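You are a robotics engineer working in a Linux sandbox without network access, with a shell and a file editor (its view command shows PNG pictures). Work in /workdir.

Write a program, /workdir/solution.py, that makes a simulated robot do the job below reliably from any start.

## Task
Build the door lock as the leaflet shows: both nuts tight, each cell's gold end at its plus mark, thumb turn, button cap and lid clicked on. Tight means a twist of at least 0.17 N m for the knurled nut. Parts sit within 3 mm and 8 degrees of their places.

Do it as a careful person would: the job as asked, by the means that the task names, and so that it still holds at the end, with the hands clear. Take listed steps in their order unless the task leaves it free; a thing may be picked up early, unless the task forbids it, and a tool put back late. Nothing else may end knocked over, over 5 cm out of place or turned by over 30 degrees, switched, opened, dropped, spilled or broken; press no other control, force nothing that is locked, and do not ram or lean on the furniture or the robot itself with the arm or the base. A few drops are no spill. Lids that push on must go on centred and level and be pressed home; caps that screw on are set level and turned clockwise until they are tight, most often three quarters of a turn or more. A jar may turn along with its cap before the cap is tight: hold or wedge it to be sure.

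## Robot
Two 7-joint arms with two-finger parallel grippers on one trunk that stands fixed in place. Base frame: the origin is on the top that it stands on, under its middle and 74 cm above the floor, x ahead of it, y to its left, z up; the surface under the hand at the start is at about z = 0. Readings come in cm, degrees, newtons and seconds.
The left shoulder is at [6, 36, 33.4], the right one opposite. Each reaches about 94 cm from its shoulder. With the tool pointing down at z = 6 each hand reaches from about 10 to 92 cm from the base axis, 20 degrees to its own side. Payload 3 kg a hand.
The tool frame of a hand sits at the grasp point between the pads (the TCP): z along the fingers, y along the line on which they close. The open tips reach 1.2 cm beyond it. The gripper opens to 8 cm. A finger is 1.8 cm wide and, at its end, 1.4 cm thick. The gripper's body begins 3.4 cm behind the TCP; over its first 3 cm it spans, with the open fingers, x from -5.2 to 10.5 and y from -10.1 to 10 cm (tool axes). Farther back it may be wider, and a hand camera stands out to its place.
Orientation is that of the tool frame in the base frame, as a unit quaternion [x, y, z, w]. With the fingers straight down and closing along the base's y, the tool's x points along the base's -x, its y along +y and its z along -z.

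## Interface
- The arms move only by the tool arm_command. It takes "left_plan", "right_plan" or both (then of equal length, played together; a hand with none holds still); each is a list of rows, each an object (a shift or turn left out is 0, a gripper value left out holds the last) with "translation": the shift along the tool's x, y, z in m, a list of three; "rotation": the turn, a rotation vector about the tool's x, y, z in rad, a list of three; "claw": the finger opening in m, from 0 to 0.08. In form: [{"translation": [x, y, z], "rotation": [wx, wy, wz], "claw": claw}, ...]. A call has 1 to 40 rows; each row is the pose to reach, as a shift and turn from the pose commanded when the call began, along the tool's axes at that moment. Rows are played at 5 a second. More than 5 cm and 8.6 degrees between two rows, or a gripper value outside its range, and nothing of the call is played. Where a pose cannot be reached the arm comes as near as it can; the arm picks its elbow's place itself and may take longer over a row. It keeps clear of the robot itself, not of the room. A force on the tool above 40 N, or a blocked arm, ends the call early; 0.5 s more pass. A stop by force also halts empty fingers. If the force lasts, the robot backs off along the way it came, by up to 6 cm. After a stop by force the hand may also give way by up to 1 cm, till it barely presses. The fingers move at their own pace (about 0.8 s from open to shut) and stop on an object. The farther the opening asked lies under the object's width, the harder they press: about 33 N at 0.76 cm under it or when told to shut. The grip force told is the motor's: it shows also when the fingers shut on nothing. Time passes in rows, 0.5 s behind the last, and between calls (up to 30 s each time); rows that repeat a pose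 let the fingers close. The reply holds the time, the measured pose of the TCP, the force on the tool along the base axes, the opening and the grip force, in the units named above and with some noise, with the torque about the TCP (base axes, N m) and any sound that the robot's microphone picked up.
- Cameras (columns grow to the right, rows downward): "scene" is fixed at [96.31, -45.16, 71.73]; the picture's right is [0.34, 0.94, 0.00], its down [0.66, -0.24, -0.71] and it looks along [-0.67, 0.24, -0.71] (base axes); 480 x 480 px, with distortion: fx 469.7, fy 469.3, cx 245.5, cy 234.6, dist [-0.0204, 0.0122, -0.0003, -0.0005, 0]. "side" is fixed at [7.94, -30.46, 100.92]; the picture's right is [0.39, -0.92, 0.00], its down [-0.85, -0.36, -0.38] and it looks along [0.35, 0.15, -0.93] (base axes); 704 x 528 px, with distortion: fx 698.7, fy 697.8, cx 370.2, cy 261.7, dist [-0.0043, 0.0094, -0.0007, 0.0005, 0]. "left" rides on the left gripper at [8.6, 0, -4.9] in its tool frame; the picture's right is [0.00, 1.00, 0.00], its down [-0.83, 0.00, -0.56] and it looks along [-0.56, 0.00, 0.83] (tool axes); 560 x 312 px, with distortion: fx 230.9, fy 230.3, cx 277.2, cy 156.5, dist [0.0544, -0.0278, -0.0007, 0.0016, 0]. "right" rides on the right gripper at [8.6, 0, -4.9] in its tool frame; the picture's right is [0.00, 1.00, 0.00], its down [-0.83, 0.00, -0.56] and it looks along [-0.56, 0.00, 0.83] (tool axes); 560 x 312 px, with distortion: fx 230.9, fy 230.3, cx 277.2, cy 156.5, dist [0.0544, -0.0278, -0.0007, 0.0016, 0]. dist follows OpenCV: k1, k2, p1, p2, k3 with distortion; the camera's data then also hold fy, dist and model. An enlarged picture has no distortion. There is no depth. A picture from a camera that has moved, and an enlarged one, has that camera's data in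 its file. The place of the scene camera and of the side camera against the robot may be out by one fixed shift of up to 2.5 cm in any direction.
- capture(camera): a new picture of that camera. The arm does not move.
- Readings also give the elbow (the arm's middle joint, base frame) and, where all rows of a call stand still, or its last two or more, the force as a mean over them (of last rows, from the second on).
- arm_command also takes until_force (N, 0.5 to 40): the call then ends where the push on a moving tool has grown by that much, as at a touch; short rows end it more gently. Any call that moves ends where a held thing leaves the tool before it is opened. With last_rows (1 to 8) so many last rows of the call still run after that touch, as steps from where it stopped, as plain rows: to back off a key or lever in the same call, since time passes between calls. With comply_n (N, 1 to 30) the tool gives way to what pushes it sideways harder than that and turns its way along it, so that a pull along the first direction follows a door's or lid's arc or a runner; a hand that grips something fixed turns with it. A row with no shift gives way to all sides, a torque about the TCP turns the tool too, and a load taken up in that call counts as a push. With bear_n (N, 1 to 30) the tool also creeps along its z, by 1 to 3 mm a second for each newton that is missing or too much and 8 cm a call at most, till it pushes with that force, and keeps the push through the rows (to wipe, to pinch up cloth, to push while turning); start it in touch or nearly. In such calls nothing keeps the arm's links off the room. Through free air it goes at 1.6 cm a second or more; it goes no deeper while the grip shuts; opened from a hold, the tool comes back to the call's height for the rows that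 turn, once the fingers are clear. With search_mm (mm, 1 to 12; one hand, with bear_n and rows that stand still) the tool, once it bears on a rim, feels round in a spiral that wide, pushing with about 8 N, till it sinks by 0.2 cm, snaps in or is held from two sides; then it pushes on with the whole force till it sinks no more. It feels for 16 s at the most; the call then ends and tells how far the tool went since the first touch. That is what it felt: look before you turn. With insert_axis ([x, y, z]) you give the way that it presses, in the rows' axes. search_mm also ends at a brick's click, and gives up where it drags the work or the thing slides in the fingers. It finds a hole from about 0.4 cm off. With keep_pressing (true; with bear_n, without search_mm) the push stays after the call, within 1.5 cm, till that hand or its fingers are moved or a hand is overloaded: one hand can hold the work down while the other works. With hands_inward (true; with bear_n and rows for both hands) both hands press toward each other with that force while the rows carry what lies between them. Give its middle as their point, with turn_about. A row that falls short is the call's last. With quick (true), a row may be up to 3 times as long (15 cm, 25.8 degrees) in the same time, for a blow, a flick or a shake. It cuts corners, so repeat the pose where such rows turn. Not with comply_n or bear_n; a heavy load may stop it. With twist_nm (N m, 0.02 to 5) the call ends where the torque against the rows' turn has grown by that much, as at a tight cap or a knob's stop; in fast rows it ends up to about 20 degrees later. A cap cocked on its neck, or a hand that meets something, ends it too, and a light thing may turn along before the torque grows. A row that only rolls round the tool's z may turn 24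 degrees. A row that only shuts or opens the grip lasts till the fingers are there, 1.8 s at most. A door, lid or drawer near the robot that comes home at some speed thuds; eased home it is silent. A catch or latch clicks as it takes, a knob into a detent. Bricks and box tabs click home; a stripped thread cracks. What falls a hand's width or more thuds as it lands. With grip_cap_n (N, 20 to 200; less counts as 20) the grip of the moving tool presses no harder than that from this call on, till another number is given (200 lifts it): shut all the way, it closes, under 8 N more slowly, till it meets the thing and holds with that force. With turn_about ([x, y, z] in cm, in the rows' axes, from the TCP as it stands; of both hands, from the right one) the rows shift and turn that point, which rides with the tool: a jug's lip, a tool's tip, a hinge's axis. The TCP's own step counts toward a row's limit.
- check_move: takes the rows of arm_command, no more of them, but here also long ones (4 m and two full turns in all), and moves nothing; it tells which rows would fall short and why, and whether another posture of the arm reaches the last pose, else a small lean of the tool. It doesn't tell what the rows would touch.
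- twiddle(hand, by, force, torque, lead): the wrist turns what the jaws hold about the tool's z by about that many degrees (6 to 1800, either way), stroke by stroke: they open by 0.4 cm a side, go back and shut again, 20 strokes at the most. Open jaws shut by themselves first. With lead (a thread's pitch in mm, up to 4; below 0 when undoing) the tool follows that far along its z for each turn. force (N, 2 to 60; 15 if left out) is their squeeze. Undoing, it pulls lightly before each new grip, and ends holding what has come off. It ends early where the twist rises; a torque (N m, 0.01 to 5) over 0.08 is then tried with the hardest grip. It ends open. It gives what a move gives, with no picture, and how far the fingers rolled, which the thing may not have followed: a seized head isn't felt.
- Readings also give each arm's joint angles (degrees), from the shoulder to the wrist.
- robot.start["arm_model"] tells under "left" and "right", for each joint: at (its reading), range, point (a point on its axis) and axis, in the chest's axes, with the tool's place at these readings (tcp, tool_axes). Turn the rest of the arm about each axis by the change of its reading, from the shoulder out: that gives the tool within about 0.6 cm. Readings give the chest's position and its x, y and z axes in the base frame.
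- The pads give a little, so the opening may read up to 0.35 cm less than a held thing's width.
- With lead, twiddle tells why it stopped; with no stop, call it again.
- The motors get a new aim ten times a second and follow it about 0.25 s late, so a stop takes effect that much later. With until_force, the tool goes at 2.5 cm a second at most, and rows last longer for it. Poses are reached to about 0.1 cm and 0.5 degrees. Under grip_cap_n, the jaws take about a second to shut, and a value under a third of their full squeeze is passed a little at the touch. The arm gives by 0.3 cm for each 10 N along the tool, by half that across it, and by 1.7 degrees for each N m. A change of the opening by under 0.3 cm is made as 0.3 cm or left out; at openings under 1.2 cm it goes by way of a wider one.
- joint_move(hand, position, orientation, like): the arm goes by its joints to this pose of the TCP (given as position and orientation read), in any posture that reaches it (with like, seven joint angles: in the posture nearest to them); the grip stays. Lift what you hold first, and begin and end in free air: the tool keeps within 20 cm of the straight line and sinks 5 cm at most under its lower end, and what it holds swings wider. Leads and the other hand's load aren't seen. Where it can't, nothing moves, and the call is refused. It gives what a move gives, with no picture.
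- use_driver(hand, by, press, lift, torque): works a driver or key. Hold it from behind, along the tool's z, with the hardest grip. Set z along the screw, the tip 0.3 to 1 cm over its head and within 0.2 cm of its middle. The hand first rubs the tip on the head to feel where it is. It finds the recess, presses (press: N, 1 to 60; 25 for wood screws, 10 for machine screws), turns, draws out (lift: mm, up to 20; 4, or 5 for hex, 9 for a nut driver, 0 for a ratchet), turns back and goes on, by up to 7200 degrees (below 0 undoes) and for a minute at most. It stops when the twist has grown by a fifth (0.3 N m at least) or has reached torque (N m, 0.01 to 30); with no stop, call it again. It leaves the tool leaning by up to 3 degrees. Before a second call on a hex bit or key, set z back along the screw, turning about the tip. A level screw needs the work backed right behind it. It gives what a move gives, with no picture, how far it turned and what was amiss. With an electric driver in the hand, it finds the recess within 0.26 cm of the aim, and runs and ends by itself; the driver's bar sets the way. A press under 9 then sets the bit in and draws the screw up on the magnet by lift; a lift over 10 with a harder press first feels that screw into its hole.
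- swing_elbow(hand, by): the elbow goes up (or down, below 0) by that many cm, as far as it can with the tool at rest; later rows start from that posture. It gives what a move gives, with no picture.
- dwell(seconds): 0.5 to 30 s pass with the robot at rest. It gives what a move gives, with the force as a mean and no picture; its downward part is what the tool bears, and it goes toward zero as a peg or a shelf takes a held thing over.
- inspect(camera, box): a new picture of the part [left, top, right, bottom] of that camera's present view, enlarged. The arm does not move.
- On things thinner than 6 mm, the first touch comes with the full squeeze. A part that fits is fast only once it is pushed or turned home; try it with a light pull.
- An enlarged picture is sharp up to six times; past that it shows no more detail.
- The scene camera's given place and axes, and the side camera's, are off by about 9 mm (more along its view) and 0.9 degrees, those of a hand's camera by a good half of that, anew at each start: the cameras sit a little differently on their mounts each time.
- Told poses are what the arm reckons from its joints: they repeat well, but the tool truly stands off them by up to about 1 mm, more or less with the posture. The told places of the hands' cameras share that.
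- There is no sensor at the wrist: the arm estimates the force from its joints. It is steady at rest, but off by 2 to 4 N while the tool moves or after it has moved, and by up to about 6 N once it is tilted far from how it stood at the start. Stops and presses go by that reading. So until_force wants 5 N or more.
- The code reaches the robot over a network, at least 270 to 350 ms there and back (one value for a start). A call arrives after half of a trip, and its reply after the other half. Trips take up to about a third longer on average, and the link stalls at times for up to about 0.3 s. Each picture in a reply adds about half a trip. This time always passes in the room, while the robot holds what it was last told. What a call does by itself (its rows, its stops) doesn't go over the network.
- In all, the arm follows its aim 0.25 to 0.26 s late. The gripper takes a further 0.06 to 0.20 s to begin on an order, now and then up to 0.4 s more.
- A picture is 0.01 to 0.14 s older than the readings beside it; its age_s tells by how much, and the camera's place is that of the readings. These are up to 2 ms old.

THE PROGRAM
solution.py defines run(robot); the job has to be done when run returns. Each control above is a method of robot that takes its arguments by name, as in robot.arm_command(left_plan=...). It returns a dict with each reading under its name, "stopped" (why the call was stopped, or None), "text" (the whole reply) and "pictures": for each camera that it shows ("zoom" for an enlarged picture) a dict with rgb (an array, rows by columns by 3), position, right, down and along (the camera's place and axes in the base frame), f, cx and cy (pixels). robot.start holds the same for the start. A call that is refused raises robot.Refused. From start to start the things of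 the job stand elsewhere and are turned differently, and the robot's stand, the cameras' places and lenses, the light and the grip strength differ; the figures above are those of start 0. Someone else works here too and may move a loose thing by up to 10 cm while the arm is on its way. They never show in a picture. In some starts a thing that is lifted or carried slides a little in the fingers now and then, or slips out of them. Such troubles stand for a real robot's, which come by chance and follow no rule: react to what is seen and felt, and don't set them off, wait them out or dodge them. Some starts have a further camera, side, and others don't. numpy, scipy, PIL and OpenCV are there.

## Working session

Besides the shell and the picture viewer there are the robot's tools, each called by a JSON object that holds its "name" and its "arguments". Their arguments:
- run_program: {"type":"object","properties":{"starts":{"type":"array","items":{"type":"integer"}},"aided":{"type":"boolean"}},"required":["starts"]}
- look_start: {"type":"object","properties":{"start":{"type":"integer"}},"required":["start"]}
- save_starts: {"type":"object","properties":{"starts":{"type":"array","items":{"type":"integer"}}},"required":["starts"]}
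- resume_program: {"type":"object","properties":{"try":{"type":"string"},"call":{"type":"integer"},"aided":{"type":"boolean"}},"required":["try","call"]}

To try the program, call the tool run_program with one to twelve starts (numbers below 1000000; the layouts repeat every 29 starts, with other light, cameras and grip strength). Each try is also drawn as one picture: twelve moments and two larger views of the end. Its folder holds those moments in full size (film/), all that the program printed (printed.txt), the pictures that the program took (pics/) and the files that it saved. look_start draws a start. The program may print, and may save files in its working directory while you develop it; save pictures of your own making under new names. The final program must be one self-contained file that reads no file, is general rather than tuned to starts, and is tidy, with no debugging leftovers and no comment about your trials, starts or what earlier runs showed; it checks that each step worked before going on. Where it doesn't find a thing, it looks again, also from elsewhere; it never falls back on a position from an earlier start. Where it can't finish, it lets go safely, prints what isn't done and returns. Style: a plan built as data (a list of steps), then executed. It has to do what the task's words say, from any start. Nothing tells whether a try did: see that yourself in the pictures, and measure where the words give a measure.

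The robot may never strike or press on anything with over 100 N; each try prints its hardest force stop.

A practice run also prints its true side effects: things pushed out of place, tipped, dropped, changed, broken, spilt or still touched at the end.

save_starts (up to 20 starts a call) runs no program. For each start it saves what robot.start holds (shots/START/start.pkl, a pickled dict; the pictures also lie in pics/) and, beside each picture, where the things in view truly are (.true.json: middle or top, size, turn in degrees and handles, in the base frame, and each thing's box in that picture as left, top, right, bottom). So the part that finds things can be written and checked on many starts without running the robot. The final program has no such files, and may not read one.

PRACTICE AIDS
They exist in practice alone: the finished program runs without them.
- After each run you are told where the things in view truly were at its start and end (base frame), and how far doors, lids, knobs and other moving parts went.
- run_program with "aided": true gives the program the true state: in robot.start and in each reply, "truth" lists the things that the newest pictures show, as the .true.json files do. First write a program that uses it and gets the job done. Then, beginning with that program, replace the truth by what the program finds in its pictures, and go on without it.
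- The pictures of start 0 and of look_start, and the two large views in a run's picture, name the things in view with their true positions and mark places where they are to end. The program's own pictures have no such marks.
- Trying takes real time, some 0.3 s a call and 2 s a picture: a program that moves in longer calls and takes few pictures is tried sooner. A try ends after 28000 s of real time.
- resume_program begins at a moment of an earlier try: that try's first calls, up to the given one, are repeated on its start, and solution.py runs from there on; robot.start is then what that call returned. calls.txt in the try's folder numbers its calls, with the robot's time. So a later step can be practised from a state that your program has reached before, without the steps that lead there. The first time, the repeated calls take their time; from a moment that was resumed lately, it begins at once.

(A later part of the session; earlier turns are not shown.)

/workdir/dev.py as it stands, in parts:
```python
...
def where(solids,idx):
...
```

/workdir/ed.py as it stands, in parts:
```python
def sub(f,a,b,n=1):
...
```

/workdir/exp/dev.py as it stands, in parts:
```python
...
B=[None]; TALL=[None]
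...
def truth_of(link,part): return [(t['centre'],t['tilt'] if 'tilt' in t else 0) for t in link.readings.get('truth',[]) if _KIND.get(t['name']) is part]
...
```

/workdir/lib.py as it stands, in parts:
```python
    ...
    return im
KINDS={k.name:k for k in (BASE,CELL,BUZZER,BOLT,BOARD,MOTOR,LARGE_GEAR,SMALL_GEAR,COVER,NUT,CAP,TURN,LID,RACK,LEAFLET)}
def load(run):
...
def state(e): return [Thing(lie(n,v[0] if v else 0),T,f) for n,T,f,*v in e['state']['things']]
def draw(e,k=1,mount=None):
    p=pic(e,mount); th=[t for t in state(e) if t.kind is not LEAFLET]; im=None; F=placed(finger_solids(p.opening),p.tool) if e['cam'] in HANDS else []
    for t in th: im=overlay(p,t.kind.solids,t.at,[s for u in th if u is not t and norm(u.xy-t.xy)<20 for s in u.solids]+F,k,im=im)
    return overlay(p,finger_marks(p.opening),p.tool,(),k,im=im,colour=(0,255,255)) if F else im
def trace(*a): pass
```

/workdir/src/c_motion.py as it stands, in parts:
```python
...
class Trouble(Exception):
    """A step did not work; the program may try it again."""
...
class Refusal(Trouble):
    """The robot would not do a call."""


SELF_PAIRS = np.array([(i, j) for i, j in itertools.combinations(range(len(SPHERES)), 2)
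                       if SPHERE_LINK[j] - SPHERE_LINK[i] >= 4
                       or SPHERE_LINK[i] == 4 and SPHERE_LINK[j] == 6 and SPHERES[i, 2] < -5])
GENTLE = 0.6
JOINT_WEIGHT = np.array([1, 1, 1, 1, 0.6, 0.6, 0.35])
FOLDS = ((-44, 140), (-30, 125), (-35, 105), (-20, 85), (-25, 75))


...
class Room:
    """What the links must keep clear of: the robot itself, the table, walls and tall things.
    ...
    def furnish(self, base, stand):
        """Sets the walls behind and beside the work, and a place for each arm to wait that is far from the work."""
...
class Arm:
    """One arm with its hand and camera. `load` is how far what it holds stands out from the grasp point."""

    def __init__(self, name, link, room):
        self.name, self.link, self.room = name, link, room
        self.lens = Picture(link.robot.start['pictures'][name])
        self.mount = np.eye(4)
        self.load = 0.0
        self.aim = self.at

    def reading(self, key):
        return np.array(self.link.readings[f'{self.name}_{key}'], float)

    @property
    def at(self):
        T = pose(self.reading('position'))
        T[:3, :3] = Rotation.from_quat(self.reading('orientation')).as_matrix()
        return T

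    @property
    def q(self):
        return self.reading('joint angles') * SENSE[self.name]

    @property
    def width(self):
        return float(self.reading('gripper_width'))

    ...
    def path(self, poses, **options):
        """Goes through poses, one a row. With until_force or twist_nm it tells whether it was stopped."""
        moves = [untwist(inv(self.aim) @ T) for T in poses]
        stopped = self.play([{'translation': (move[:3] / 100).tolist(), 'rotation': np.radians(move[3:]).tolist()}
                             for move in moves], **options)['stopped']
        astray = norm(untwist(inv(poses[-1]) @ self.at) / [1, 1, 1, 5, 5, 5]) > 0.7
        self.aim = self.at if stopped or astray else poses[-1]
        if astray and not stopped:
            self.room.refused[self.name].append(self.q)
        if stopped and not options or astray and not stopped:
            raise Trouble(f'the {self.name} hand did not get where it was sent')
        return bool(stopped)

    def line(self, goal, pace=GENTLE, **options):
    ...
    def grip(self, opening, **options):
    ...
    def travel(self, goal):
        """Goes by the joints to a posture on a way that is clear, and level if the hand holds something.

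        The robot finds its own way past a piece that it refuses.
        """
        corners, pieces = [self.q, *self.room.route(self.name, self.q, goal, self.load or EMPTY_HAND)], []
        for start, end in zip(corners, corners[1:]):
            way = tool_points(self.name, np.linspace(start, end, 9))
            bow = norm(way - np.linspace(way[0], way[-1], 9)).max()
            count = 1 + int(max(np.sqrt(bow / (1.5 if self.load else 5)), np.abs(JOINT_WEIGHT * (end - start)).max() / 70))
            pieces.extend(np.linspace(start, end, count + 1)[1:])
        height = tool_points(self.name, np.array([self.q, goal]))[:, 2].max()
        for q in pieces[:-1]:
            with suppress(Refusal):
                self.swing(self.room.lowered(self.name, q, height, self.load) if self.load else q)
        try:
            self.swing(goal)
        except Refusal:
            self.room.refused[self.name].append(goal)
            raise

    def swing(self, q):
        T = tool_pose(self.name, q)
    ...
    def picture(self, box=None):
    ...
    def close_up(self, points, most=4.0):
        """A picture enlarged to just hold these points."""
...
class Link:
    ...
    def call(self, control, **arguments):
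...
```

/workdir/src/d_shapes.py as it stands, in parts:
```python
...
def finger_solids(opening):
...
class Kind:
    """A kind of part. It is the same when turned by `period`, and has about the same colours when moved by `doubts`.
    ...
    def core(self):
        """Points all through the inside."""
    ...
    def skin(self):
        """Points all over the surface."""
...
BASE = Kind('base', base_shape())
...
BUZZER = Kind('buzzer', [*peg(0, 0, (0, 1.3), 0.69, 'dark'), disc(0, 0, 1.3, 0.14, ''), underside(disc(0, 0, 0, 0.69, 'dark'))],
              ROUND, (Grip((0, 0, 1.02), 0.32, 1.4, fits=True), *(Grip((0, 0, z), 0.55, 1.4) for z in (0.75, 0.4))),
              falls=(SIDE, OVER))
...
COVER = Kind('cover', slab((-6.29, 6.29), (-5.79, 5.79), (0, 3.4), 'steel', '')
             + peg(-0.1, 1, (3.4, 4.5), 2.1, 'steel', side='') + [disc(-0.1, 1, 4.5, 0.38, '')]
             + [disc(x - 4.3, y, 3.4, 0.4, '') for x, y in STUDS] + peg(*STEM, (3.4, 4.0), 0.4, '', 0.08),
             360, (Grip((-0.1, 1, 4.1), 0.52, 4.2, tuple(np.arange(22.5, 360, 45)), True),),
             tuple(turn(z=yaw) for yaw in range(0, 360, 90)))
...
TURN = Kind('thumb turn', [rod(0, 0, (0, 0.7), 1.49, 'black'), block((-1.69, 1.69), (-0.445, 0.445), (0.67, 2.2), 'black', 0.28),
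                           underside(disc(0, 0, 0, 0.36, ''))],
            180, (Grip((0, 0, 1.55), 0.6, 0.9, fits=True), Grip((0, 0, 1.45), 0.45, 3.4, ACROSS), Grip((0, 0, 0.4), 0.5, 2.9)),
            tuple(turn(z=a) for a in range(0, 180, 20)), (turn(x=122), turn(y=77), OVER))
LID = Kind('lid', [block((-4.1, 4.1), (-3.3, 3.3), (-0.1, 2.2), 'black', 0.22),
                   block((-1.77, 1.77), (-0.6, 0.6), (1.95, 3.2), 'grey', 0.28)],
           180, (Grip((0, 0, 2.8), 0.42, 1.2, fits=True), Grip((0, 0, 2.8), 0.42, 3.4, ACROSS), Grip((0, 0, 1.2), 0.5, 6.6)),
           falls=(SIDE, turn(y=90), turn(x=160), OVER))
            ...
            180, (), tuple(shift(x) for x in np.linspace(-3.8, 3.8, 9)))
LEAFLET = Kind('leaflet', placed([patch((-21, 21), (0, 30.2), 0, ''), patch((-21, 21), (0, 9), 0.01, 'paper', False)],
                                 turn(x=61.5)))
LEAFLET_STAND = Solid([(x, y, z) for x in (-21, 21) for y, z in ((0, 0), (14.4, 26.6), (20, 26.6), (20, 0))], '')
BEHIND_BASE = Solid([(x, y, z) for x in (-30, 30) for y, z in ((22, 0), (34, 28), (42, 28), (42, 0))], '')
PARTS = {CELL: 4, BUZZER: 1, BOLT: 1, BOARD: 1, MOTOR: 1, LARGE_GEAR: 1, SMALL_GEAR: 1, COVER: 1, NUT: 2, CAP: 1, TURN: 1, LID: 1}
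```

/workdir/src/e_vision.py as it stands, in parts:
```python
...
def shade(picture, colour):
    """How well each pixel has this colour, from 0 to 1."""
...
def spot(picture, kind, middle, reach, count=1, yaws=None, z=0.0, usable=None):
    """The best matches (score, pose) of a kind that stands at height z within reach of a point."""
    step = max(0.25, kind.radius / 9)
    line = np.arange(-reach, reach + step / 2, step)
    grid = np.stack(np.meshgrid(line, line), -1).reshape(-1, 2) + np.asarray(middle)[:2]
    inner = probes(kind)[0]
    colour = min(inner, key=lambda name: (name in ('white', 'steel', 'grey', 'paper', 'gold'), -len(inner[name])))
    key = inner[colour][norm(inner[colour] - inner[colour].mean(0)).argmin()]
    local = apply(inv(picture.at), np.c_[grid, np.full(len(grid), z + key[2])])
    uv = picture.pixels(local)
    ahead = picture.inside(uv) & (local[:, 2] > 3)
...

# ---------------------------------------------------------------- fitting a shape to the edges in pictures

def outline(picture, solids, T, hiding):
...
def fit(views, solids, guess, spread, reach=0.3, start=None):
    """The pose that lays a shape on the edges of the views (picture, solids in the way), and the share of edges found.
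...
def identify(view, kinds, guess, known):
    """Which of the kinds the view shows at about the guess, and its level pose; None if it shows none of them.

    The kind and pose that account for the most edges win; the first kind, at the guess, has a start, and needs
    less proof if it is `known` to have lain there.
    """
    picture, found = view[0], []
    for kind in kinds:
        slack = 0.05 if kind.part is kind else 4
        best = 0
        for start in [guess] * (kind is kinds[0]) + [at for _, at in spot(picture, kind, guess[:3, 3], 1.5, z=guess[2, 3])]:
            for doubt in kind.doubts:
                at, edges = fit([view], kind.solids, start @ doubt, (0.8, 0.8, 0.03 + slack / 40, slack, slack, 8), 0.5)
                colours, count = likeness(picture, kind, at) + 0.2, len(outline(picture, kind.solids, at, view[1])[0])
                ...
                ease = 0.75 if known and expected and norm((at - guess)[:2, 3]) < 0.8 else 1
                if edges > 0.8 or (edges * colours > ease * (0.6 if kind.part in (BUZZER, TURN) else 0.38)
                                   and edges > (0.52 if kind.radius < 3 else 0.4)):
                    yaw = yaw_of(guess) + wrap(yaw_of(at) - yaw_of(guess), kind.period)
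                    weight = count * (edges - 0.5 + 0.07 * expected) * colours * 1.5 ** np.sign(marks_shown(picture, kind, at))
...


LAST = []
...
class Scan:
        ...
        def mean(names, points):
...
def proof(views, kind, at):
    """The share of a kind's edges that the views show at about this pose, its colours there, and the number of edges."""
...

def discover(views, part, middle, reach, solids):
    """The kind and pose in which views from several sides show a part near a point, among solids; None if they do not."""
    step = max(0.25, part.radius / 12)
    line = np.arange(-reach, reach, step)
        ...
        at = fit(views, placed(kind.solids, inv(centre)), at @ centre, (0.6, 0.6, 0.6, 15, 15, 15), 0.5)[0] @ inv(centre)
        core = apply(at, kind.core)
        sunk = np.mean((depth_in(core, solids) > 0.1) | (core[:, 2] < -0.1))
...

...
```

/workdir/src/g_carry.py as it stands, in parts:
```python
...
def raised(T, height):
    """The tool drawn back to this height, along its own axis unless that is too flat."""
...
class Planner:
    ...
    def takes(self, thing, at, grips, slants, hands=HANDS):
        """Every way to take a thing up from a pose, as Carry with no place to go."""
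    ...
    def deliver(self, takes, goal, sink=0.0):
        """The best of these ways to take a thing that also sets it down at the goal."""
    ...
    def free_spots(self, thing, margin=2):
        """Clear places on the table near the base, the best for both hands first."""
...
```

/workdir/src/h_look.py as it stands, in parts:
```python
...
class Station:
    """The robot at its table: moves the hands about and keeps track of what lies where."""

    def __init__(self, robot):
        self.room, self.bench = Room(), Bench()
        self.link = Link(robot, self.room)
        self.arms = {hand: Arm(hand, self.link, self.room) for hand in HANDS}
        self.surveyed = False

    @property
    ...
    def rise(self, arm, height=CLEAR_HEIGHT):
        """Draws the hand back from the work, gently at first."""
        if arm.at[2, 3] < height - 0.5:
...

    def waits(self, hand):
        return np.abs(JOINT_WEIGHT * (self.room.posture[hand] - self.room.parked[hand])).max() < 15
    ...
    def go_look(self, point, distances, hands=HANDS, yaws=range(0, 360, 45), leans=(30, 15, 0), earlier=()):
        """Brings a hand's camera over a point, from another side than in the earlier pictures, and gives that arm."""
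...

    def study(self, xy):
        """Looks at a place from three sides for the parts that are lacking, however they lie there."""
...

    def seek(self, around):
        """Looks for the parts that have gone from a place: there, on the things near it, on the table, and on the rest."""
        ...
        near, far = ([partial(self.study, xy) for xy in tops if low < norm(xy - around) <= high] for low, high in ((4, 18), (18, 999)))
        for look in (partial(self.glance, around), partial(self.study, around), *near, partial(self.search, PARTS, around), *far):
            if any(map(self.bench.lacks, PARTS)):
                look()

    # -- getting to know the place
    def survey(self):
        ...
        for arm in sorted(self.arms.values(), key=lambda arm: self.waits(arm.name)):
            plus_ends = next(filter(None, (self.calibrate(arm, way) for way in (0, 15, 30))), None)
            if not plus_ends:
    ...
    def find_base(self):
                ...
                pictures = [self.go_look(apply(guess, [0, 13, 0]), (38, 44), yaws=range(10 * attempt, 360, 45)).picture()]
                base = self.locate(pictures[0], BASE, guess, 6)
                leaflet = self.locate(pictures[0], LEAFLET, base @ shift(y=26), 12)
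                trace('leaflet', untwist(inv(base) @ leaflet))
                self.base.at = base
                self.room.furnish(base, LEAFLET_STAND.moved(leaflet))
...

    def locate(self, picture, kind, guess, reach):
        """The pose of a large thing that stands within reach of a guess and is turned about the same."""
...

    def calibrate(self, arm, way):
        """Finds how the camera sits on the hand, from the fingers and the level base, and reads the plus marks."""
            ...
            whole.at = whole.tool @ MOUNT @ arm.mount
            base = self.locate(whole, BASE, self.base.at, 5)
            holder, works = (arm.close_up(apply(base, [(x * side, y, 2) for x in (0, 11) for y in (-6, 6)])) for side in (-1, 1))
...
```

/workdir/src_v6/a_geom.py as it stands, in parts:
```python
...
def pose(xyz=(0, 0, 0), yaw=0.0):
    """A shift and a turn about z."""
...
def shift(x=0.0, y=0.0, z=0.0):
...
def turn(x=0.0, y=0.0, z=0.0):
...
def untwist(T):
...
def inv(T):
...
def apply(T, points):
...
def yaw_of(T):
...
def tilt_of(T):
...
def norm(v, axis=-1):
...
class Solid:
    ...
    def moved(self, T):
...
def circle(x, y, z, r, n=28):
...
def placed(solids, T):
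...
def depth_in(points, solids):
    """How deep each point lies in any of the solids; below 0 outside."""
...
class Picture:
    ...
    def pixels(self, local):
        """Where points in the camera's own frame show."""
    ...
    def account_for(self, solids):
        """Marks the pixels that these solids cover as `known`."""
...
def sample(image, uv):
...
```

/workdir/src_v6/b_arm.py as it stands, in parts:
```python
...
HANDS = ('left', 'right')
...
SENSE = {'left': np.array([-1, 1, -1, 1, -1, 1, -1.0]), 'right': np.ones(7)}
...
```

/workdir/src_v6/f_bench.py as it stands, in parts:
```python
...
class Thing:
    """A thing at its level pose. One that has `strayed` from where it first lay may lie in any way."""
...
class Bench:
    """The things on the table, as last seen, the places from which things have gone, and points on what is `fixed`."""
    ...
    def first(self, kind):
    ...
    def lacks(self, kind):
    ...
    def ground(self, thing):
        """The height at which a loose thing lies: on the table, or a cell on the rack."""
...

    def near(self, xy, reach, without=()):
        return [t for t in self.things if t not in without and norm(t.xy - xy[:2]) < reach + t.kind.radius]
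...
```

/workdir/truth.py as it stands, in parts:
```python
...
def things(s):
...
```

```bash
cd /workdir && cat > t_disc3.py <<'E'
import pickle,numpy as np,collections
O=[o for h in (0,1) for o in pickle.load(open(f'/workdir/disc{h}.pkl','rb'))]
def pick(o,ok,key=lambda c:c['n']*(c['e']-.4)*(c['c']+.2)):
    C=[c for c in o['C'] if ok(c)]; return max(C,key=key) if C else None
def rate(name,ok,show=False,**k):
    r=collections.Counter()
    for o in O:
        c=pick(o,ok,**k); res='none' if not c else 'true' if c['err']<1.1 else 'false'
        if res=='none' and o['near']<7.3 and o['key'][1] not in('cell','nut'): res='missed'
        r[res]+=1
        if show and res in('false','missed'):
            t=min(o['C'],key=lambda c:c['err'],default=None)
            f=lambda c:c and f"e{c['e']:.2f} c{c['c']:.2f} n{c['n']:.0f} sunk{c['sunk']:.2f} gap{c['gap']:.1f} min{min(p[0] for p in c['per']):.2f} err{c['err']:.1f}"
            print('  ',res,o['key'][0][9:],o['key'][1],o['call'],f(c) if c else f(t))
    print(name,dict(r))
if __name__=='__main__':
    old=lambda c:c['sunk']<.1 and c['e']*(c['c']+.2)>.45
    rate('old',old,True)
    T=[c for o in O for c in [pick(o,old)] if c and c['err']<1.1]
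    for k,f in dict(e=lambda c:c['e'],c=lambda c:c['c'],gap=lambda c:-c['gap'],mn=lambda c:min(p[0] for p in c['per']),n=lambda c:c['n']).items(): print(k,np.sort([f(c) for c in T])[:14].round(2))
E
python t_disc3.py
```

```text
   false 0 cell 237 e0.55 c0.69 n48 sunk0.00 gap0.2 min0.41 err4.3
   false 0 cell 257 e0.57 c0.65 n48 sunk0.00 gap0.4 min0.50 err4.7
   false 0 cell 277 e0.60 c0.67 n48 sunk0.00 gap0.5 min0.55 err4.8
   false 0 cell 297 e0.60 c0.63 n47 sunk0.00 gap0.7 min0.55 err4.9
   false 26 cell 276 e0.82 c0.49 n32 sunk0.07 gap-0.2 min0.67 err3.6
   false 26 large gear 751 e0.68 c0.54 n61 sunk0.00 gap1.5 min0.59 err24.9
   false 26 large gear 772 e0.51 c0.85 n88 sunk0.00 gap0.0 min0.47 err30.2
   false 26 large gear 792 e0.48 c0.80 n88 sunk0.06 gap-0.7 min0.47 err30.1
   false 26 large gear 827 e0.53 c0.84 n75 sunk0.04 gap-0.6 min0.46 err29.9
   false 26 lid 1853 e0.55 c0.81 n89 sunk0.00 gap-0.1 min0.40 err1.7
   false 3 cell 210 e0.91 c0.50 n34 sunk0.08 gap-0.2 min0.78 err13.7
   false 3 cell 251 e0.74 c0.47 n30 sunk0.06 gap-0.2 min0.59 err1.8
   false 1 bolt 365 e0.41 c0.94 n82 sunk0.05 gap-0.6 min0.29 err19.8
   false 1 bolt 392 e0.42 c0.96 n57 sunk0.02 gap-0.4 min0.30 err19.0
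   false 1 bolt 411 e0.41 c0.93 n52 sunk0.05 gap-0.3 min0.37 err19.4
   false 1 bolt 420 e0.46 c0.95 n45 sunk0.07 gap-0.6 min0.32 err19.5
   false 1 bolt 575 e0.41 c0.97 n52 sunk0.04 gap-0.4 min0.34 err19.6
   false 1 bolt 593 e0.57 c0.61 n80 sunk0.09 gap-0.6 min0.44 err17.0
   false 1 bolt 611 e0.48 c0.97 n43 sunk0.09 gap-0.4 min0.38 err19.7
   false 1 bolt 629 e0.49 c0.97 n57 sunk0.00 gap0.0 min0.35 err19.8
   false 1 bolt 765 e0.44 c0.95 n58 sunk0.00 gap-0.0 min0.19 err19.8
   missed 1 small gear 876 e0.40 c0.43 n28 sunk0.41 gap-1.3 min0.32 err1.2
   missed 1 small gear 916 e0.57 c0.46 n23 sunk0.03 gap-0.3 min0.47 err0.2
   missed 1 cover 1435 None
   false 1 nut 1788 e0.41 c0.91 n58 sunk0.03 gap-0.2 min0.38 err15.6
   false 17 cell 337 e0.56 c0.71 n55 sunk0.00 gap-0.1 min0.49 err1.3
   false 17 cell 364 e0.50 c0.73 n55 sunk0.01 gap-0.2 min0.43 err1.2
   false 23 motor 519 e0.48 c0.76 n27 sunk0.08 gap-0.5 min0.42 err8.1
   missed 23 large gear 666 e0.52 c0.52 n98 sunk0.06 gap-0.2 min0.42 err0.3
   false 25 bolt 624 e0.51 c0.80 n35 sunk0.08 gap-0.6 min0.35 err18.9
   false 25 bolt 652 e0.60 c0.64 n70 sunk0.00 gap3.1 min0.56 err21.0
   false 25 bolt 711 e0.44 c0.93 n66 sunk0.04 gap-0.6 min0.29 err16.6
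   false 25 bolt 733 e0.73 c0.63 n65 sunk0.00 gap0.6 min0.72 err19.0
   false 25 bolt 751 e0.72 c0.63 n61 sunk0.00 gap0.1 min0.68 err16.9
   false 25 bolt 777 e0.72 c0.63 n62 sunk0.00 gap0.0 min0.64 err16.9
   false 25 bolt 819 e0.74 c0.63 n66 sunk0.00 gap1.0 min0.70 err19.5
   false 25 bolt 853 e0.77 c0.63 n66 sunk0.00 gap1.2 min0.74 err18.1
   false 25 bolt 885 e0.45 c0.86 n64 sunk0.00 gap0.2 min0.32 err17.6
   false 25 bolt 907 e0.71 c0.63 n62 sunk0.00 gap0.2 min0.68 err17.0
   false 25 bolt 925 e0.72 c0.63 n64 sunk0.00 gap0.7 min0.69 err18.3
   false 25 bolt 951 e0.63 c0.97 n57 sunk0.00 gap-0.0 min0.37 err18.0
old {'true': 98, 'none': 71, 'false': 37, 'missed': 4}
e [0.41 0.49 0.51 0.53 0.53 0.55 0.59 0.59 0.65 0.66 0.68 0.69 0.69 0.69]
c [0.46 0.49 0.56 0.67 0.67 0.75 0.78 0.78 0.79 0.8  0.81 0.82 0.82 0.83]
gap [-0.17 -0.06  0.    0.02  0.04  0.04  0.05  0.06  0.06  0.06  0.07  0.08
  0.08  0.08]
mn [0.33 0.33 0.33 0.33 0.37 0.38 0.38 0.42 0.43 0.49 0.56 0.57 0.58 0.59]
n [16.33 21.33 24.   25.33 28.67 34.67 35.67 37.   40.   40.33 41.   41.
 41.33 42.33]
```

```bash
cd /workdir && python - <<'E'
from t_disc3 import *
print(len(O))
base=lambda c:c['sunk']<.1 and c['gap']<.35
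for e0,c0,p in ((.55,.66,.5),(.58,.66,.6),(.6,.65,.6),(.64,.66,.6)):
    rate(f'{e0} {c0} {p}',lambda c:base(c) and c['e']>e0 and c['c']>c0 and c['e']*(c['c']+.2)>p,show=e0==.6)
old=lambda c:c['sunk']<.1 and c['e']*(c['c']+.2)>.45
print([(o['key'][1],round(c['e'],2),round(c['c'],2),round(c['gap'],2)) for o in O for c in [pick(o,old)] if c and c['err']<1.1 and (c['e']<.66 or c['c']<.7 or c['gap']>.3)])
E
```

```text
210
0.55 0.66 0.5 {'none': 100, 'true': 89, 'missed': 11, 'false': 10}
0.58 0.66 0.6 {'none': 102, 'true': 89, 'missed': 12, 'false': 7}
   missed 24 motor 498 e0.54 c0.82 n51 sunk0.01 gap-0.0 min0.38 err0.3
   missed 26 cover 1007 e0.41 c0.93 n352 sunk0.01 gap-0.7 min0.33 err0.3
   missed 26 lid 1853 e0.85 c0.93 n106 sunk0.16 gap-0.6 min0.70 err0.2
   missed 26 lid 1870 e0.79 c0.95 n100 sunk0.16 gap-0.6 min0.71 err0.2
   missed 26 lid 1890 e0.84 c0.94 n104 sunk0.16 gap-0.5 min0.68 err0.2
   missed 26 lid 1944 e0.78 c0.96 n100 sunk0.17 gap-0.6 min0.68 err0.2
   missed 1 small gear 876 e0.40 c0.43 n28 sunk0.41 gap-1.3 min0.32 err1.2
   missed 1 small gear 916 e0.57 c0.46 n23 sunk0.03 gap-0.3 min0.47 err0.2
   missed 1 small gear 926 e0.62 c0.52 n29 sunk0.00 gap-0.3 min0.56 err0.2
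   missed 1 cover 1435 None
   missed 23 motor 607 e0.63 c0.55 n38 sunk0.00 gap-0.2 min0.48 err0.2
   missed 23 large gear 657 e0.69 c0.46 n49 sunk0.03 gap-0.2 min0.60 err0.3
   missed 23 large gear 666 e0.52 c0.52 n98 sunk0.06 gap-0.2 min0.42 err0.3
   false 25 bolt 652 e0.62 c1.00 n43 sunk0.09 gap-0.6 min0.59 err18.4
   false 25 bolt 751 e0.63 c1.00 n49 sunk0.00 gap-0.4 min0.62 err18.2
   false 25 bolt 777 e0.60 c1.00 n41 sunk0.05 gap-0.6 min0.59 err17.8
   false 25 bolt 819 e0.61 c1.00 n45 sunk0.00 gap-0.3 min0.56 err18.2
   false 25 bolt 853 e0.68 c1.00 n43 sunk0.07 gap-0.6 min0.61 err17.8
   false 25 bolt 925 e0.61 c1.00 n46 sunk0.03 gap-0.6 min0.57 err18.7
   false 25 bolt 951 e0.63 c0.97 n57 sunk0.00 gap-0.0 min0.37 err18.0
0.6 0.65 0.6 {'none': 102, 'true': 88, 'missed': 13, 'false': 7}
0.64 0.66 0.6 {'none': 108, 'true': 88, 'missed': 13, 'false': 1}
[('cell', np.float64(0.49), np.float64(0.79), np.float64(-0.17)), ('motor', np.float64(0.65), np.float64(0.92), np.float64(-0.13)), ('motor', np.float64(0.59), np.float64(0.92), np.float64(-0.14)), ('cover', np.float64(0.41), np.float64(0.93), np.float64(-0.69)), ('lid', np.float64(0.53), np.float64(0.89), np.float64(-0.64)), ('lid', np.float64(0.55), np.float64(0.87), np.float64(-0.57)), ('lid', np.float64(0.51), np.float64(0.89), np.float64(-0.66)), ('large gear', np.float64(0.7), np.float64(0.67), np.float64(-0.05)), ('small gear', np.float64(0.71), np.float64(0.49), np.float64(-0.45)), ('motor', np.float64(0.71), np.float64(0.56), np.float64(-0.27)), ('large gear', np.float64(0.59), np.float64(0.67), np.float64(-0.17)), ('large gear', np.float64(0.69), np.float64(0.46), np.float64(-0.17)), ('cell', np.float64(0.53), np.float64(0.89), np.float64(-0.17))]
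```

```bash
cd /workdir && cat t_plan2.py | head -30; cat mkresume.py exp/resume.py ed.py build.py
```

```text
from t_plan import *
def tag(c): return f'{c.hand[0]}{c.cost:.0f}'+(f'/{np.degrees(np.arccos(-c.hold[2,2])):.0f}' if c.hold[2,2]>-.999 else '')+('s' if c.side else '')+('!'*round(room.daring/.8))
for s in map(int,sys.argv[1:]):
    t=time.time(); B,room,bench=world(s); b=Builder.__new__(Builder); b.room,b.bench=room,bench; b.planner=pl=Planner(room,bench); b.link=type('L',(),{'readings':{'t':0}})
    print(s,B[:2,3].round(),yaw_of(B).round(),end=': '); steps=leaflet_steps((1,-1,1,-1))
    for k,st in enumerate(steps):
        for _ in range(4):
            room.daring=0; L=pl.shut_in(st,steps[:k]); c=b.plan(st,L,True)
            if L: print(f'({st.kind.name} {tag(c) if c else "NO"})',end=' ')
            if not c: break
            c.thing.at=c.put.part
    for st in steps:
        L=bench.loose(st.kind)
        if not L: print(st.kind.name,'?',end=', '); continue
        for _ in range(3):
            c=b.plan(st,L)
            if not c: print(f'[{st.kind.name.upper()} {L[0].xy.round()}]',end=' '); th=L[0]; break
            th=c.thing; print(tag(c)+(f'~{c.put.roll}' if st.sink else '')+(f'g{c.width}z{c.hold[2,3]:.1f}' if st.kind is BOLT else '') if c.direct else '<'+tag(c)+'>',end=' ' if c.direct else ''); th.at=c.put.part
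            if c.direct: break
        th.at=B@st.seat; th.fitted=True
    print(round(time.time()-t),flush=True)
"""mkresume.py run:call[:nsteps[:x,y]] ...: solution.py goes on from those calls (hands free); the state is picked by time"""
from lib import *
import re,subprocess
ALL=[]; extra=[a for a in sys.argv[1:] if a.endswith('.py')]
for a in sys.argv[1:]:
    if a in extra: continue
    run,call,*rest=a.split(':'); call=int(call); n=int(rest[0]) if rest else 99
    L=load(run); e=L[max(c for c in L if c<=call)]; st=e['state']
    ALL.append(dict(t=e['read']['t'],things=[(a,T.tolist(),f,v) for a,T,f,v in st['things']],mount={h:m.tolist() for h,m in st['mount'].items()},tall=np.array(st['tall']).tolist(),call=call,n=n,gaps=[list(map(float,g.split(','))) for g in rest[1:]]))
    print(run,e['read']['t'],[(a,f) for a,T,f,v in st['things']])
open('exp/_state.py','w').write('\nALL='+repr(ALL)+'\nS0={}\n')
subprocess.run(['python','build.py','exp/dev.py','exp/_state.py','exp/resume.py',*extra,'exp/full.py'])

def _survey(self):
    K={k.name:k for k in (BASE,RACK,*PARTS)}
    self.bench.things=[Thing(K[a].perched(np.array(v)) if isinstance(v,list) else K[a].lies[v],np.array(T),f,v!=0) for a,T,f,v in S0['things']]
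    for h,m in S0['mount'].items(): self.arms[h].mount=np.array(m)
    self.room.furnish(self.base.at,LEAFLET_STAND.moved(np.array(S0['tall']))); self.surveyed=True
    self.bench.fixed = np.array([point for point in self.room.tall[0].skin(0.5) if point[2] < 7])
    self.bench.gaps += [np.array(g) for g in S0.get('gaps',[])]
    return (1,-1,1,-1)
Station.survey=_survey
_steps=leaflet_steps
def leaflet_steps(ends):
    steps=_steps(ends); done=[a for a,T,f,v in S0['things'] if f][1:]
    return steps[len(done):][:S0['n']]
_run0=run
def run(robot):
    S0.update(min(ALL,key=lambda s:abs(s['t']-robot.start['t'])))
    pics={h:robot.capture(camera=h)['pictures'][h] for h in HANDS}
    robot.start=dict(robot.dwell(seconds=0.5),pictures=pics); CALLS[0]=S0['call']+3
    _run0(robot)
def sub(f,a,b,n=1):
    f='/workdir/'+f; s=open(f).read(); assert s.count(a)>=1,(f,a); open(f,'w').write(s.replace(a,b) if n==0 else s.replace(a,b,n))
def span(f,a,b,new):
    f='/workdir/'+f; s=open(f).read(); i=s.index(a); j=s.index(b,i) if b else len(s); open(f,'w').write(s[:i]+new+s[j:])
"""build.py [extra files...]: solution.py = src/[a-z]_*.py (only those up to letter given by -u) + extra"""
import sys,glob
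args=sys.argv[1:]; upto='z'
if args and args[0]=='-u': upto=args[1]; args=args[2:]
files=[f for f in sorted(glob.glob('/workdir/src/?_*.py')) if f.split('/')[-1][0]<=upto]+args
open('/workdir/solution.py','w').write(''.join(open(f).read() for f in files))
print(files)
```

```bash
cd /workdir && cat >> lib.py <<'E'
def scene(e):
    """Room, Bench, Planner as at a logged picture"""
    room=Room(); b=Bench(state(e)); T=e['state']['tall']
    for h in HANDS: room.posture[h]=np.array(e['read'][f'{h}_joint angles'],float)*SENSE[h]
    room.furnish(b.first(BASE).at,LEAFLET_STAND.moved(T)); b.fixed=np.array([p for p in room.tall[0].skin(.5) if p[2]<7])
    return room,b,Planner(room,b)
E
python - <<'E'
from lib import *
for r,c in (('037_start14',980),('037_start3',1249),('037_start25',1900)):
    L=load(r); e=L[max(k for k in L if k<=c)]; room,b,pl=scene(e); th=[t for t in b.things if t.kind.part is COVER][0]; B=b.first(BASE).at
    print(r,[(t.kind.name,apply(inv(B),t.at[:3,3])[:2].round().tolist()) for t in b.things if not t.fitted],[apply(inv(B),s)[:2].round().tolist() for s in pl.free_spots(th)], B[:2,3].round(),yaw_of(B).round())
    print('  first',[apply(inv(B),t.at[:3,3])[:2].round().tolist() for t in state(L[[k for k in L if k>200][0]]) if t.kind is COVER])
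    tk=pl.takes(th,th.at,th.kind.grips,[(0,0,0)]); print(len(tk),[(s.round().tolist(),[bool(pl.deliver(tk[:1],pose(s,y))) for y in (0,90,180,270)]) for s in pl.free_spots(th)])
E
```

```text
037_start14 [('lid', [5.0, 18.0]), ('rack', [-11.0, 15.0]), ('thumb turn', [19.0, 23.0]), ('nut', [24.0, -6.0]), ('nut', [23.0, 1.0]), ('button cap', [21.0, 7.0]), ('cover', [4.0, 0.0])] [[39.0, 0.0], [36.0, 12.0], [39.0, -12.0], [42.0, 18.0]] [ 31. -16.] -45.0
  first [[37.0, 14.0]]
65 [([59.0, -44.0, 0.0], [False, False, False, False]), ([65.0, -33.0, 0.0], [False, False, False, False]), ([50.0, -52.0, 0.0], [False, False, False, False]), ([74.0, -33.0, 0.0], [False, False, False, False])]
037_start3 [('lid', [1.0, 16.0]), ('rack', [-12.0, 14.0]), ('thumb turn', [18.0, 20.0]), ('nut', [13.0, 10.0]), ('button cap', [18.0, 3.0]), ('nut', [26.0, 1.0]), ('cover', [-6.0, -0.0])] [[39.0, -9.0], [33.0, 15.0], [27.0, -15.0], [42.0, 0.0], [39.0, 9.0], [42.0, 18.0]] [ 31. -16.] -45.0
  first [[35.0, 14.0]]
14 [([52.0, -50.0, 0.0], [False, False, False, False]), ([65.0, -29.0, 0.0], [False, False, False, False]), ([40.0, -46.0, 0.0], [False, False, False, False]), ([61.0, -46.0, 0.0], [False, False, False, False]), ([65.0, -38.0, 0.0], [False, False, False, False]), ([74.0, -33.0, 0.0], [False, False, False, False])]Traceback (most recent call last):
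  File "<stdin>", line 3, in <module>
IndexError: list index out of range
```

```bash
cd /workdir && sed -n 1,75p src/a_geom.py | grep -v "^$" | head -70; python -V; cat exp/full.py
```

```text
"""Builds the door lock of the leaflet with two arms and their hand cameras.
Lengths are in cm and angles in degrees unless a name says otherwise. A pose is a 4 x 4 matrix.
"""
import itertools
from contextlib import suppress
from dataclasses import dataclass, replace
from functools import cache, cached_property, partial
import cv2
import numpy as np
from scipy import ndimage
from scipy.spatial import ConvexHull
from scipy.spatial.distance import cdist
from scipy.spatial.transform import Rotation
# ---------------------------------------------------------------- poses
def pose(xyz=(0, 0, 0), yaw=0.0):
    """A shift and a turn about z."""
    c, s = np.cos(np.radians(yaw)), np.sin(np.radians(yaw))
    return np.array([[c, -s, 0, xyz[0]], [s, c, 0, xyz[1]], [0, 0, 1, xyz[2]], [0, 0, 0, 1.0]])
def shift(x=0.0, y=0.0, z=0.0):
    return pose((x, y, z))
def twist(v):
    """The pose given by three shifts and a rotation vector."""
    T = pose(v[:3])
    T[:3, :3] = cv2.Rodrigues(np.radians(np.array(v[3:6], float)))[0]
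    return T
def turn(x=0.0, y=0.0, z=0.0):
    return twist([0, 0, 0, x, y, z])
def untwist(T):
    return np.r_[T[:3, 3], Rotation.from_matrix(T[:3, :3]).as_rotvec(degrees=True)]
def inv(T):
    out = np.eye(4)
    out[:3, :3] = T[:3, :3].T
    out[:3, 3] = -T[:3, :3].T @ T[:3, 3]
    return out
def apply(T, points):
    return np.asarray(points, float) @ T[:3, :3].T + T[:3, 3]
def yaw_of(T):
    return np.degrees(np.arctan2(T[1, 0], T[0, 0]))
def tilt_of(T):
    return np.degrees(np.arccos(np.clip(T[2, 2], -1, 1)))
def wrap(angle, period=360.0):
    return (angle + period / 2) % period - period / 2
def norm(v, axis=-1):
    return np.sqrt(np.sum(np.square(v), axis=axis))
# ---------------------------------------------------------------- shapes
class Solid:
    """A convex piece of one colour. A flat one is a mark on a face that looks along `facing`.
Python 3.13.15

_run=run
def run(robot):
    c0=_time.process_time()
    for c,p in robot.start['pictures'].items(): LOG.append(dict(call=-1-len(LOG),cam=c,box=None,pic=dict(p,rgb=cv2.imencode('.png',p['rgb'])[1]),read={a:v for a,v in robot.start.items() if a not in('pictures','arm_model')},state=None))
    try: _run(robot)
    except Exception: trace(traceback.format_exc()); print('CRASH',traceback.format_exc()[-300:])
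    save(); trace('END cpu',_time.process_time()-c0)
```

```bash
cd /workdir && cat > e1.py <<'E'
from ed import *
# ---- shapes
span('src/d_shapes.py',"LEAFLET = Kind(","LEAFLET_STAND =","")
# ---- vision
V='src/e_vision.py'
sub(V,"step = max(0.25, kind.radius / 9)","step = np.clip(kind.radius / 9, 0.25, 0.6)")
sub(V,"""# ---------------------------------------------------------------- fitting a shape to the edges in pictures
""","""def spot_leaflet(picture, base, hiding):
    \"\"\"The leaflet's pose behind the base, and at how many points its white margin stands out there.\"\"\"
    def paper_at(inset):
        rim = [(x, inset, 0) for x in range(-20, 21, 2)] + [(side * (21 - inset), y, 0) for side in (-1, 1) for y in range(1, 11)]
        local = apply(turn(x=61.5), rim) @ views[:, :3, :3].swapaxes(1, 2) + views[:, None, :3, 3]
        return sample(paper, picture.pixels(local) + 1)

    picture.account_for(hiding)
    paper = np.pad(np.where(picture.known, np.nan, shade(picture, 'paper')), 1, constant_values=np.nan)
    places = np.array([base @ pose((x, y, 0), yaw) for x, y, yaw in itertools.product(
        np.arange(-12, 12, 0.5), np.arange(20, 33, 0.4), np.arange(-9, 10, 1.5))])
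    views = inv(picture.at) @ places
    scores = np.nansum(paper_at(0.5) - paper_at(-0.6), axis=1)
    return places[scores.argmax()], scores.max()


# ---------------------------------------------------------------- fitting a shape to the edges in pictures
""")
sub(V,"""                if edges > 0.8 or (edges * colours > ease * (0.6 if kind.part in (BUZZER, TURN) else 0.38)
                                   and edges > (0.52 if kind.radius < 3 else 0.4)):
""","""                plain = edges > 0.8 and (kind.part is kind or colours > 0.5)
                fair = edges * colours > ease * (0.6 if kind.part in (BUZZER, TURN) else 0.38)
                if plain or fair and edges > (0.52 if kind.radius < 3 else 0.4):
""")
span(V,"def discover(","    step = max(0.25, part.radius / 12)",'''def discover(views, part, middle, reach, solids, phantoms):
    """How far views from several sides can be trusted to show a part near a point, among solids, with its kind and pose.

    From a trust of 1 up there is no doubt. `phantoms` are places where a part was seen before but proved not to be.
    """
''')
span(V,"        core = apply(at, kind.core)","\n\n# ------",'''        core, skin = apply(at, kind.core), apply(at, kind.skin)
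        sunk = np.mean((depth_in(core, solids) > 0.1) | (core[:, 2] < -0.1))
        afloat = min(skin[:, 2].min(), -depth_in(skin, solids).max()) > 0.35
        edges, colours, count = proof(views, kind, at)
        trust = min(edges / 0.64, colours / 0.66) - 0.5 * afloat - 0.2 * sum(norm(skin.mean(0) - p) < 1 for p in phantoms)
        LAST.append((kind, edges, colours, at, count, sunk, score))
        if sunk < (0.3 if part in (COVER, LID) else 0.1) and edges * (colours + 0.2) > 0.45 and trust > 0.5:
            found.append((trust >= 1, count * (edges - 0.4) * (colours + 0.2), trust, kind, at))
    return max(found, key=lambda item: item[:2])[2:] if found else (0, None, None)
''')
# ---- motion
M='src/c_motion.py'
sub(M,'''    """The robot would not do a call."""
''','''    """The robot would not do a call."""


class Snag(Trouble):
    """Something is in a hand's way."""


class Shortfall(Snag):
    """An arm cannot go as far as it was sent."""
''')
sub(M,'''    """One arm with its hand and camera. `load` is how far what it holds stands out from the grasp point."""
''','''    """One arm with its hand and camera.

    `load` is how far what it holds stands out from the grasp point, and `overhead` the posture that it last travelled to.
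    """
''')
sub(M,"""        self.aim = self.at

    def reading""","""        self.aim, self.overhead = self.at, self.q

    def reading""")
sub(M,"""            self.room.refused[self.name].append(self.q)
        if stopped and not options or astray and not stopped:
            raise Trouble(f'the {self.name} hand did not get where it was sent')
""","""            self.room.refused[self.name].append(self.q)
            raise Shortfall(f'the {self.name} hand did not get where it was sent')
        if stopped and not options:
            raise Trouble(f'the {self.name} hand was stopped')
""")
sub(M,"""            self.room.refused[self.name].append(goal)
            raise
""","""            self.room.refused[self.name].append(goal)
            raise
        self.overhead = goal
""")
# ---- looking
H='src/h_look.py'
sub(H,'''    """The robot at its table: moves the hands about and keeps track of what lies where."""
''','''    """The robot at its table: moves the hands about and keeps track of what lies where.

    `suspects` are lacking parts as seen with little trust, and `phantoms` the places at which such a sight proved wrong.
    """
''')
sub(H,"        self.surveyed = False\n","        self.surveyed, self.suspects, self.phantoms = False, [], []\n")
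span(H,'        """Draws the hand back from the work, gently at first."""',"    def waits",'''        """Draws the hand back from the work, gently at first; by its joints if it cannot go straight."""
        if arm.at[2, 3] < height - 0.5:
            start, end = arm.aim[2, 3], height + 2 * abs(arm.aim[2, 0])
            levels = start + np.cumsum([GENTLE] * 4 + [1.2] + [2.5] * 8)
            with suppress(Shortfall):
                arm.path([raised(arm.aim, level) for level in (*levels[levels < end], end)])
            if arm.at[2, 3] < height - 1.5:
                arm.swing(arm.overhead)

''')
span(H,"    def study(","    def seek(",'''    def study(self, xy, reach=7.5, earlier=()):
        """Looks at a place from three sides for the parts that are lacking, however they lie; again if in doubt."""
        middle, pictures, views = np.array([*xy, 2.5]), list(earlier), []
        span = reach + max(part.radius for part in PARTS if self.bench.lacks(part))
        solids = [*self.bench.solids(xy, span + 3), *self.room.tall]
        for leans in ((30, 15), (5, 15), (5, 15)):
            with suppress(Trouble):
                arm = self.go_look(middle, (span + 20, span + 15), leans=leans, earlier=pictures)
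                arm.grip(8)
                pictures.append(arm.close_up(circle(*middle, span)))
                views.append((pictures[-1], solids + placed(finger_solids(arm.width), pictures[-1].tool)))
        for part in filter(self.bench.lacks, PARTS) if len(views) > 1 else ():
            LAST[:] = []
            trust, kind, at = discover(views, part, middle, reach, solids, self.phantoms)
            trace('study', part.name, middle, len(views), trust, reach, kind and (round(tilt_of(kind.rest)), apply(at, kind.middle).round(1).tolist(), round(tilt_of(at))), [f'{e:.2f}/{c:.2f}' for k, e, c, *_ in sorted(LAST, key=lambda x: -x[1] * x[2])[:3]], truth_of(self.link, part))
            if trust >= 1:
                self.bench.things.append(self.bench.stray(kind, at))
            elif trust:
                self.suspects.append((trust, self.bench.stray(kind, at)))
                if not earlier:
                    self.study(apply(at, kind.middle)[:2], 2.5, pictures)

''')
sub(H,"""        for look in (partial(self.glance, around), partial(self.study, around), *near, partial(self.search, PARTS, around), *far):
            if any(map(self.bench.lacks, PARTS)):
                look()
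""","""        self.suspects = []
        for look in (partial(self.glance, around), partial(self.study, around), *near, partial(self.search, PARTS, around), *far):
            if any(map(self.bench.lacks, PARTS)):
                look()
        for _, thing in sorted(self.suspects, key=lambda suspect: -suspect[0]):
            if self.bench.lacks(thing.kind.part):
                self.bench.things.append(thing)
""")
sub(H,"for way in (0, 15, 30))), None)","for way in (0, 15, 30, 8, 22))), None)")
sub(H,"""                base = self.locate(pictures[0], BASE, guess, 6)
                leaflet = self.locate(pictures[0], LEAFLET, base @ shift(y=26), 12)
                trace('leaflet', untwist(inv(base) @ leaflet))
""","""                base = self.locate(pictures[0], guess)
                leaflet, shown = spot_leaflet(pictures[0], base, placed(finger_solids(8), pictures[0].tool))
                trace('leaflet', untwist(inv(base) @ leaflet), shown)
                if shown < 14 - 3 * attempt:
                    continue
""")
span(H,"    def locate(","    def calibrate(",'''    def locate(self, picture, guess):
        """The pose of the base, which stands near a guess and is turned about the same."""
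        view = picture, placed(finger_solids(8), picture.tool)
        fits = [fit([view], BASE.solids, at, (3, 2, 0.3, 1, 1, 4), 1.3)
                for _, at in spot(picture, BASE, guess[:3, 3], 6, 2, yaw_of(guess) + np.arange(-10, 11, 5))]
        trace('locate base', [(untwist(inv(guess) @ f[0])[[0, 1, 5]].round(1).tolist(), round(f[1], 2)) for f in fits])
        at, edges = max(fits, key=lambda found: found[1], default=(None, 0))
        if edges < 0.56:
            raise Trouble('the base is not in view')
        return pose((*at[:2, 3], 0), yaw_of(at))

''')
sub(H,"self.locate(whole, BASE, self.base.at, 5)","self.locate(whole, self.base.at)")
# ---- bench
F='src/f_bench.py'
sub(F,"""    def near(self, xy""",'''    def stray(self, kind, at):
        """The thing that is seen at this pose: one that lies level on the table, or else one that is perched."""
        level = Thing(kind, pose(at[:3, 3], yaw_of(at)), strayed=True)
        if tilt_of(at) < 7 and abs(at[2, 3] - self.ground(level)) < 0.35:
            return level
        perched = kind.part.perched(at @ kind.rest)
        return Thing(perched, at @ kind.rest @ inv(perched.rest), strayed=True)

    def near(self, xy''')
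sub(F,"""    @property
    def xy(self):""","""    @property
    def middle(self):
        return apply(self.at, self.kind.middle)

    @property
    def xy(self):""")
E
python e1.py && sed -i 's/,RACK,LEAFLET)}/,RACK)}/; s/ if t.kind is not LEAFLET\]/]/' lib.py && python -c "from lib import *" && echo ok
```

```text
ok
```

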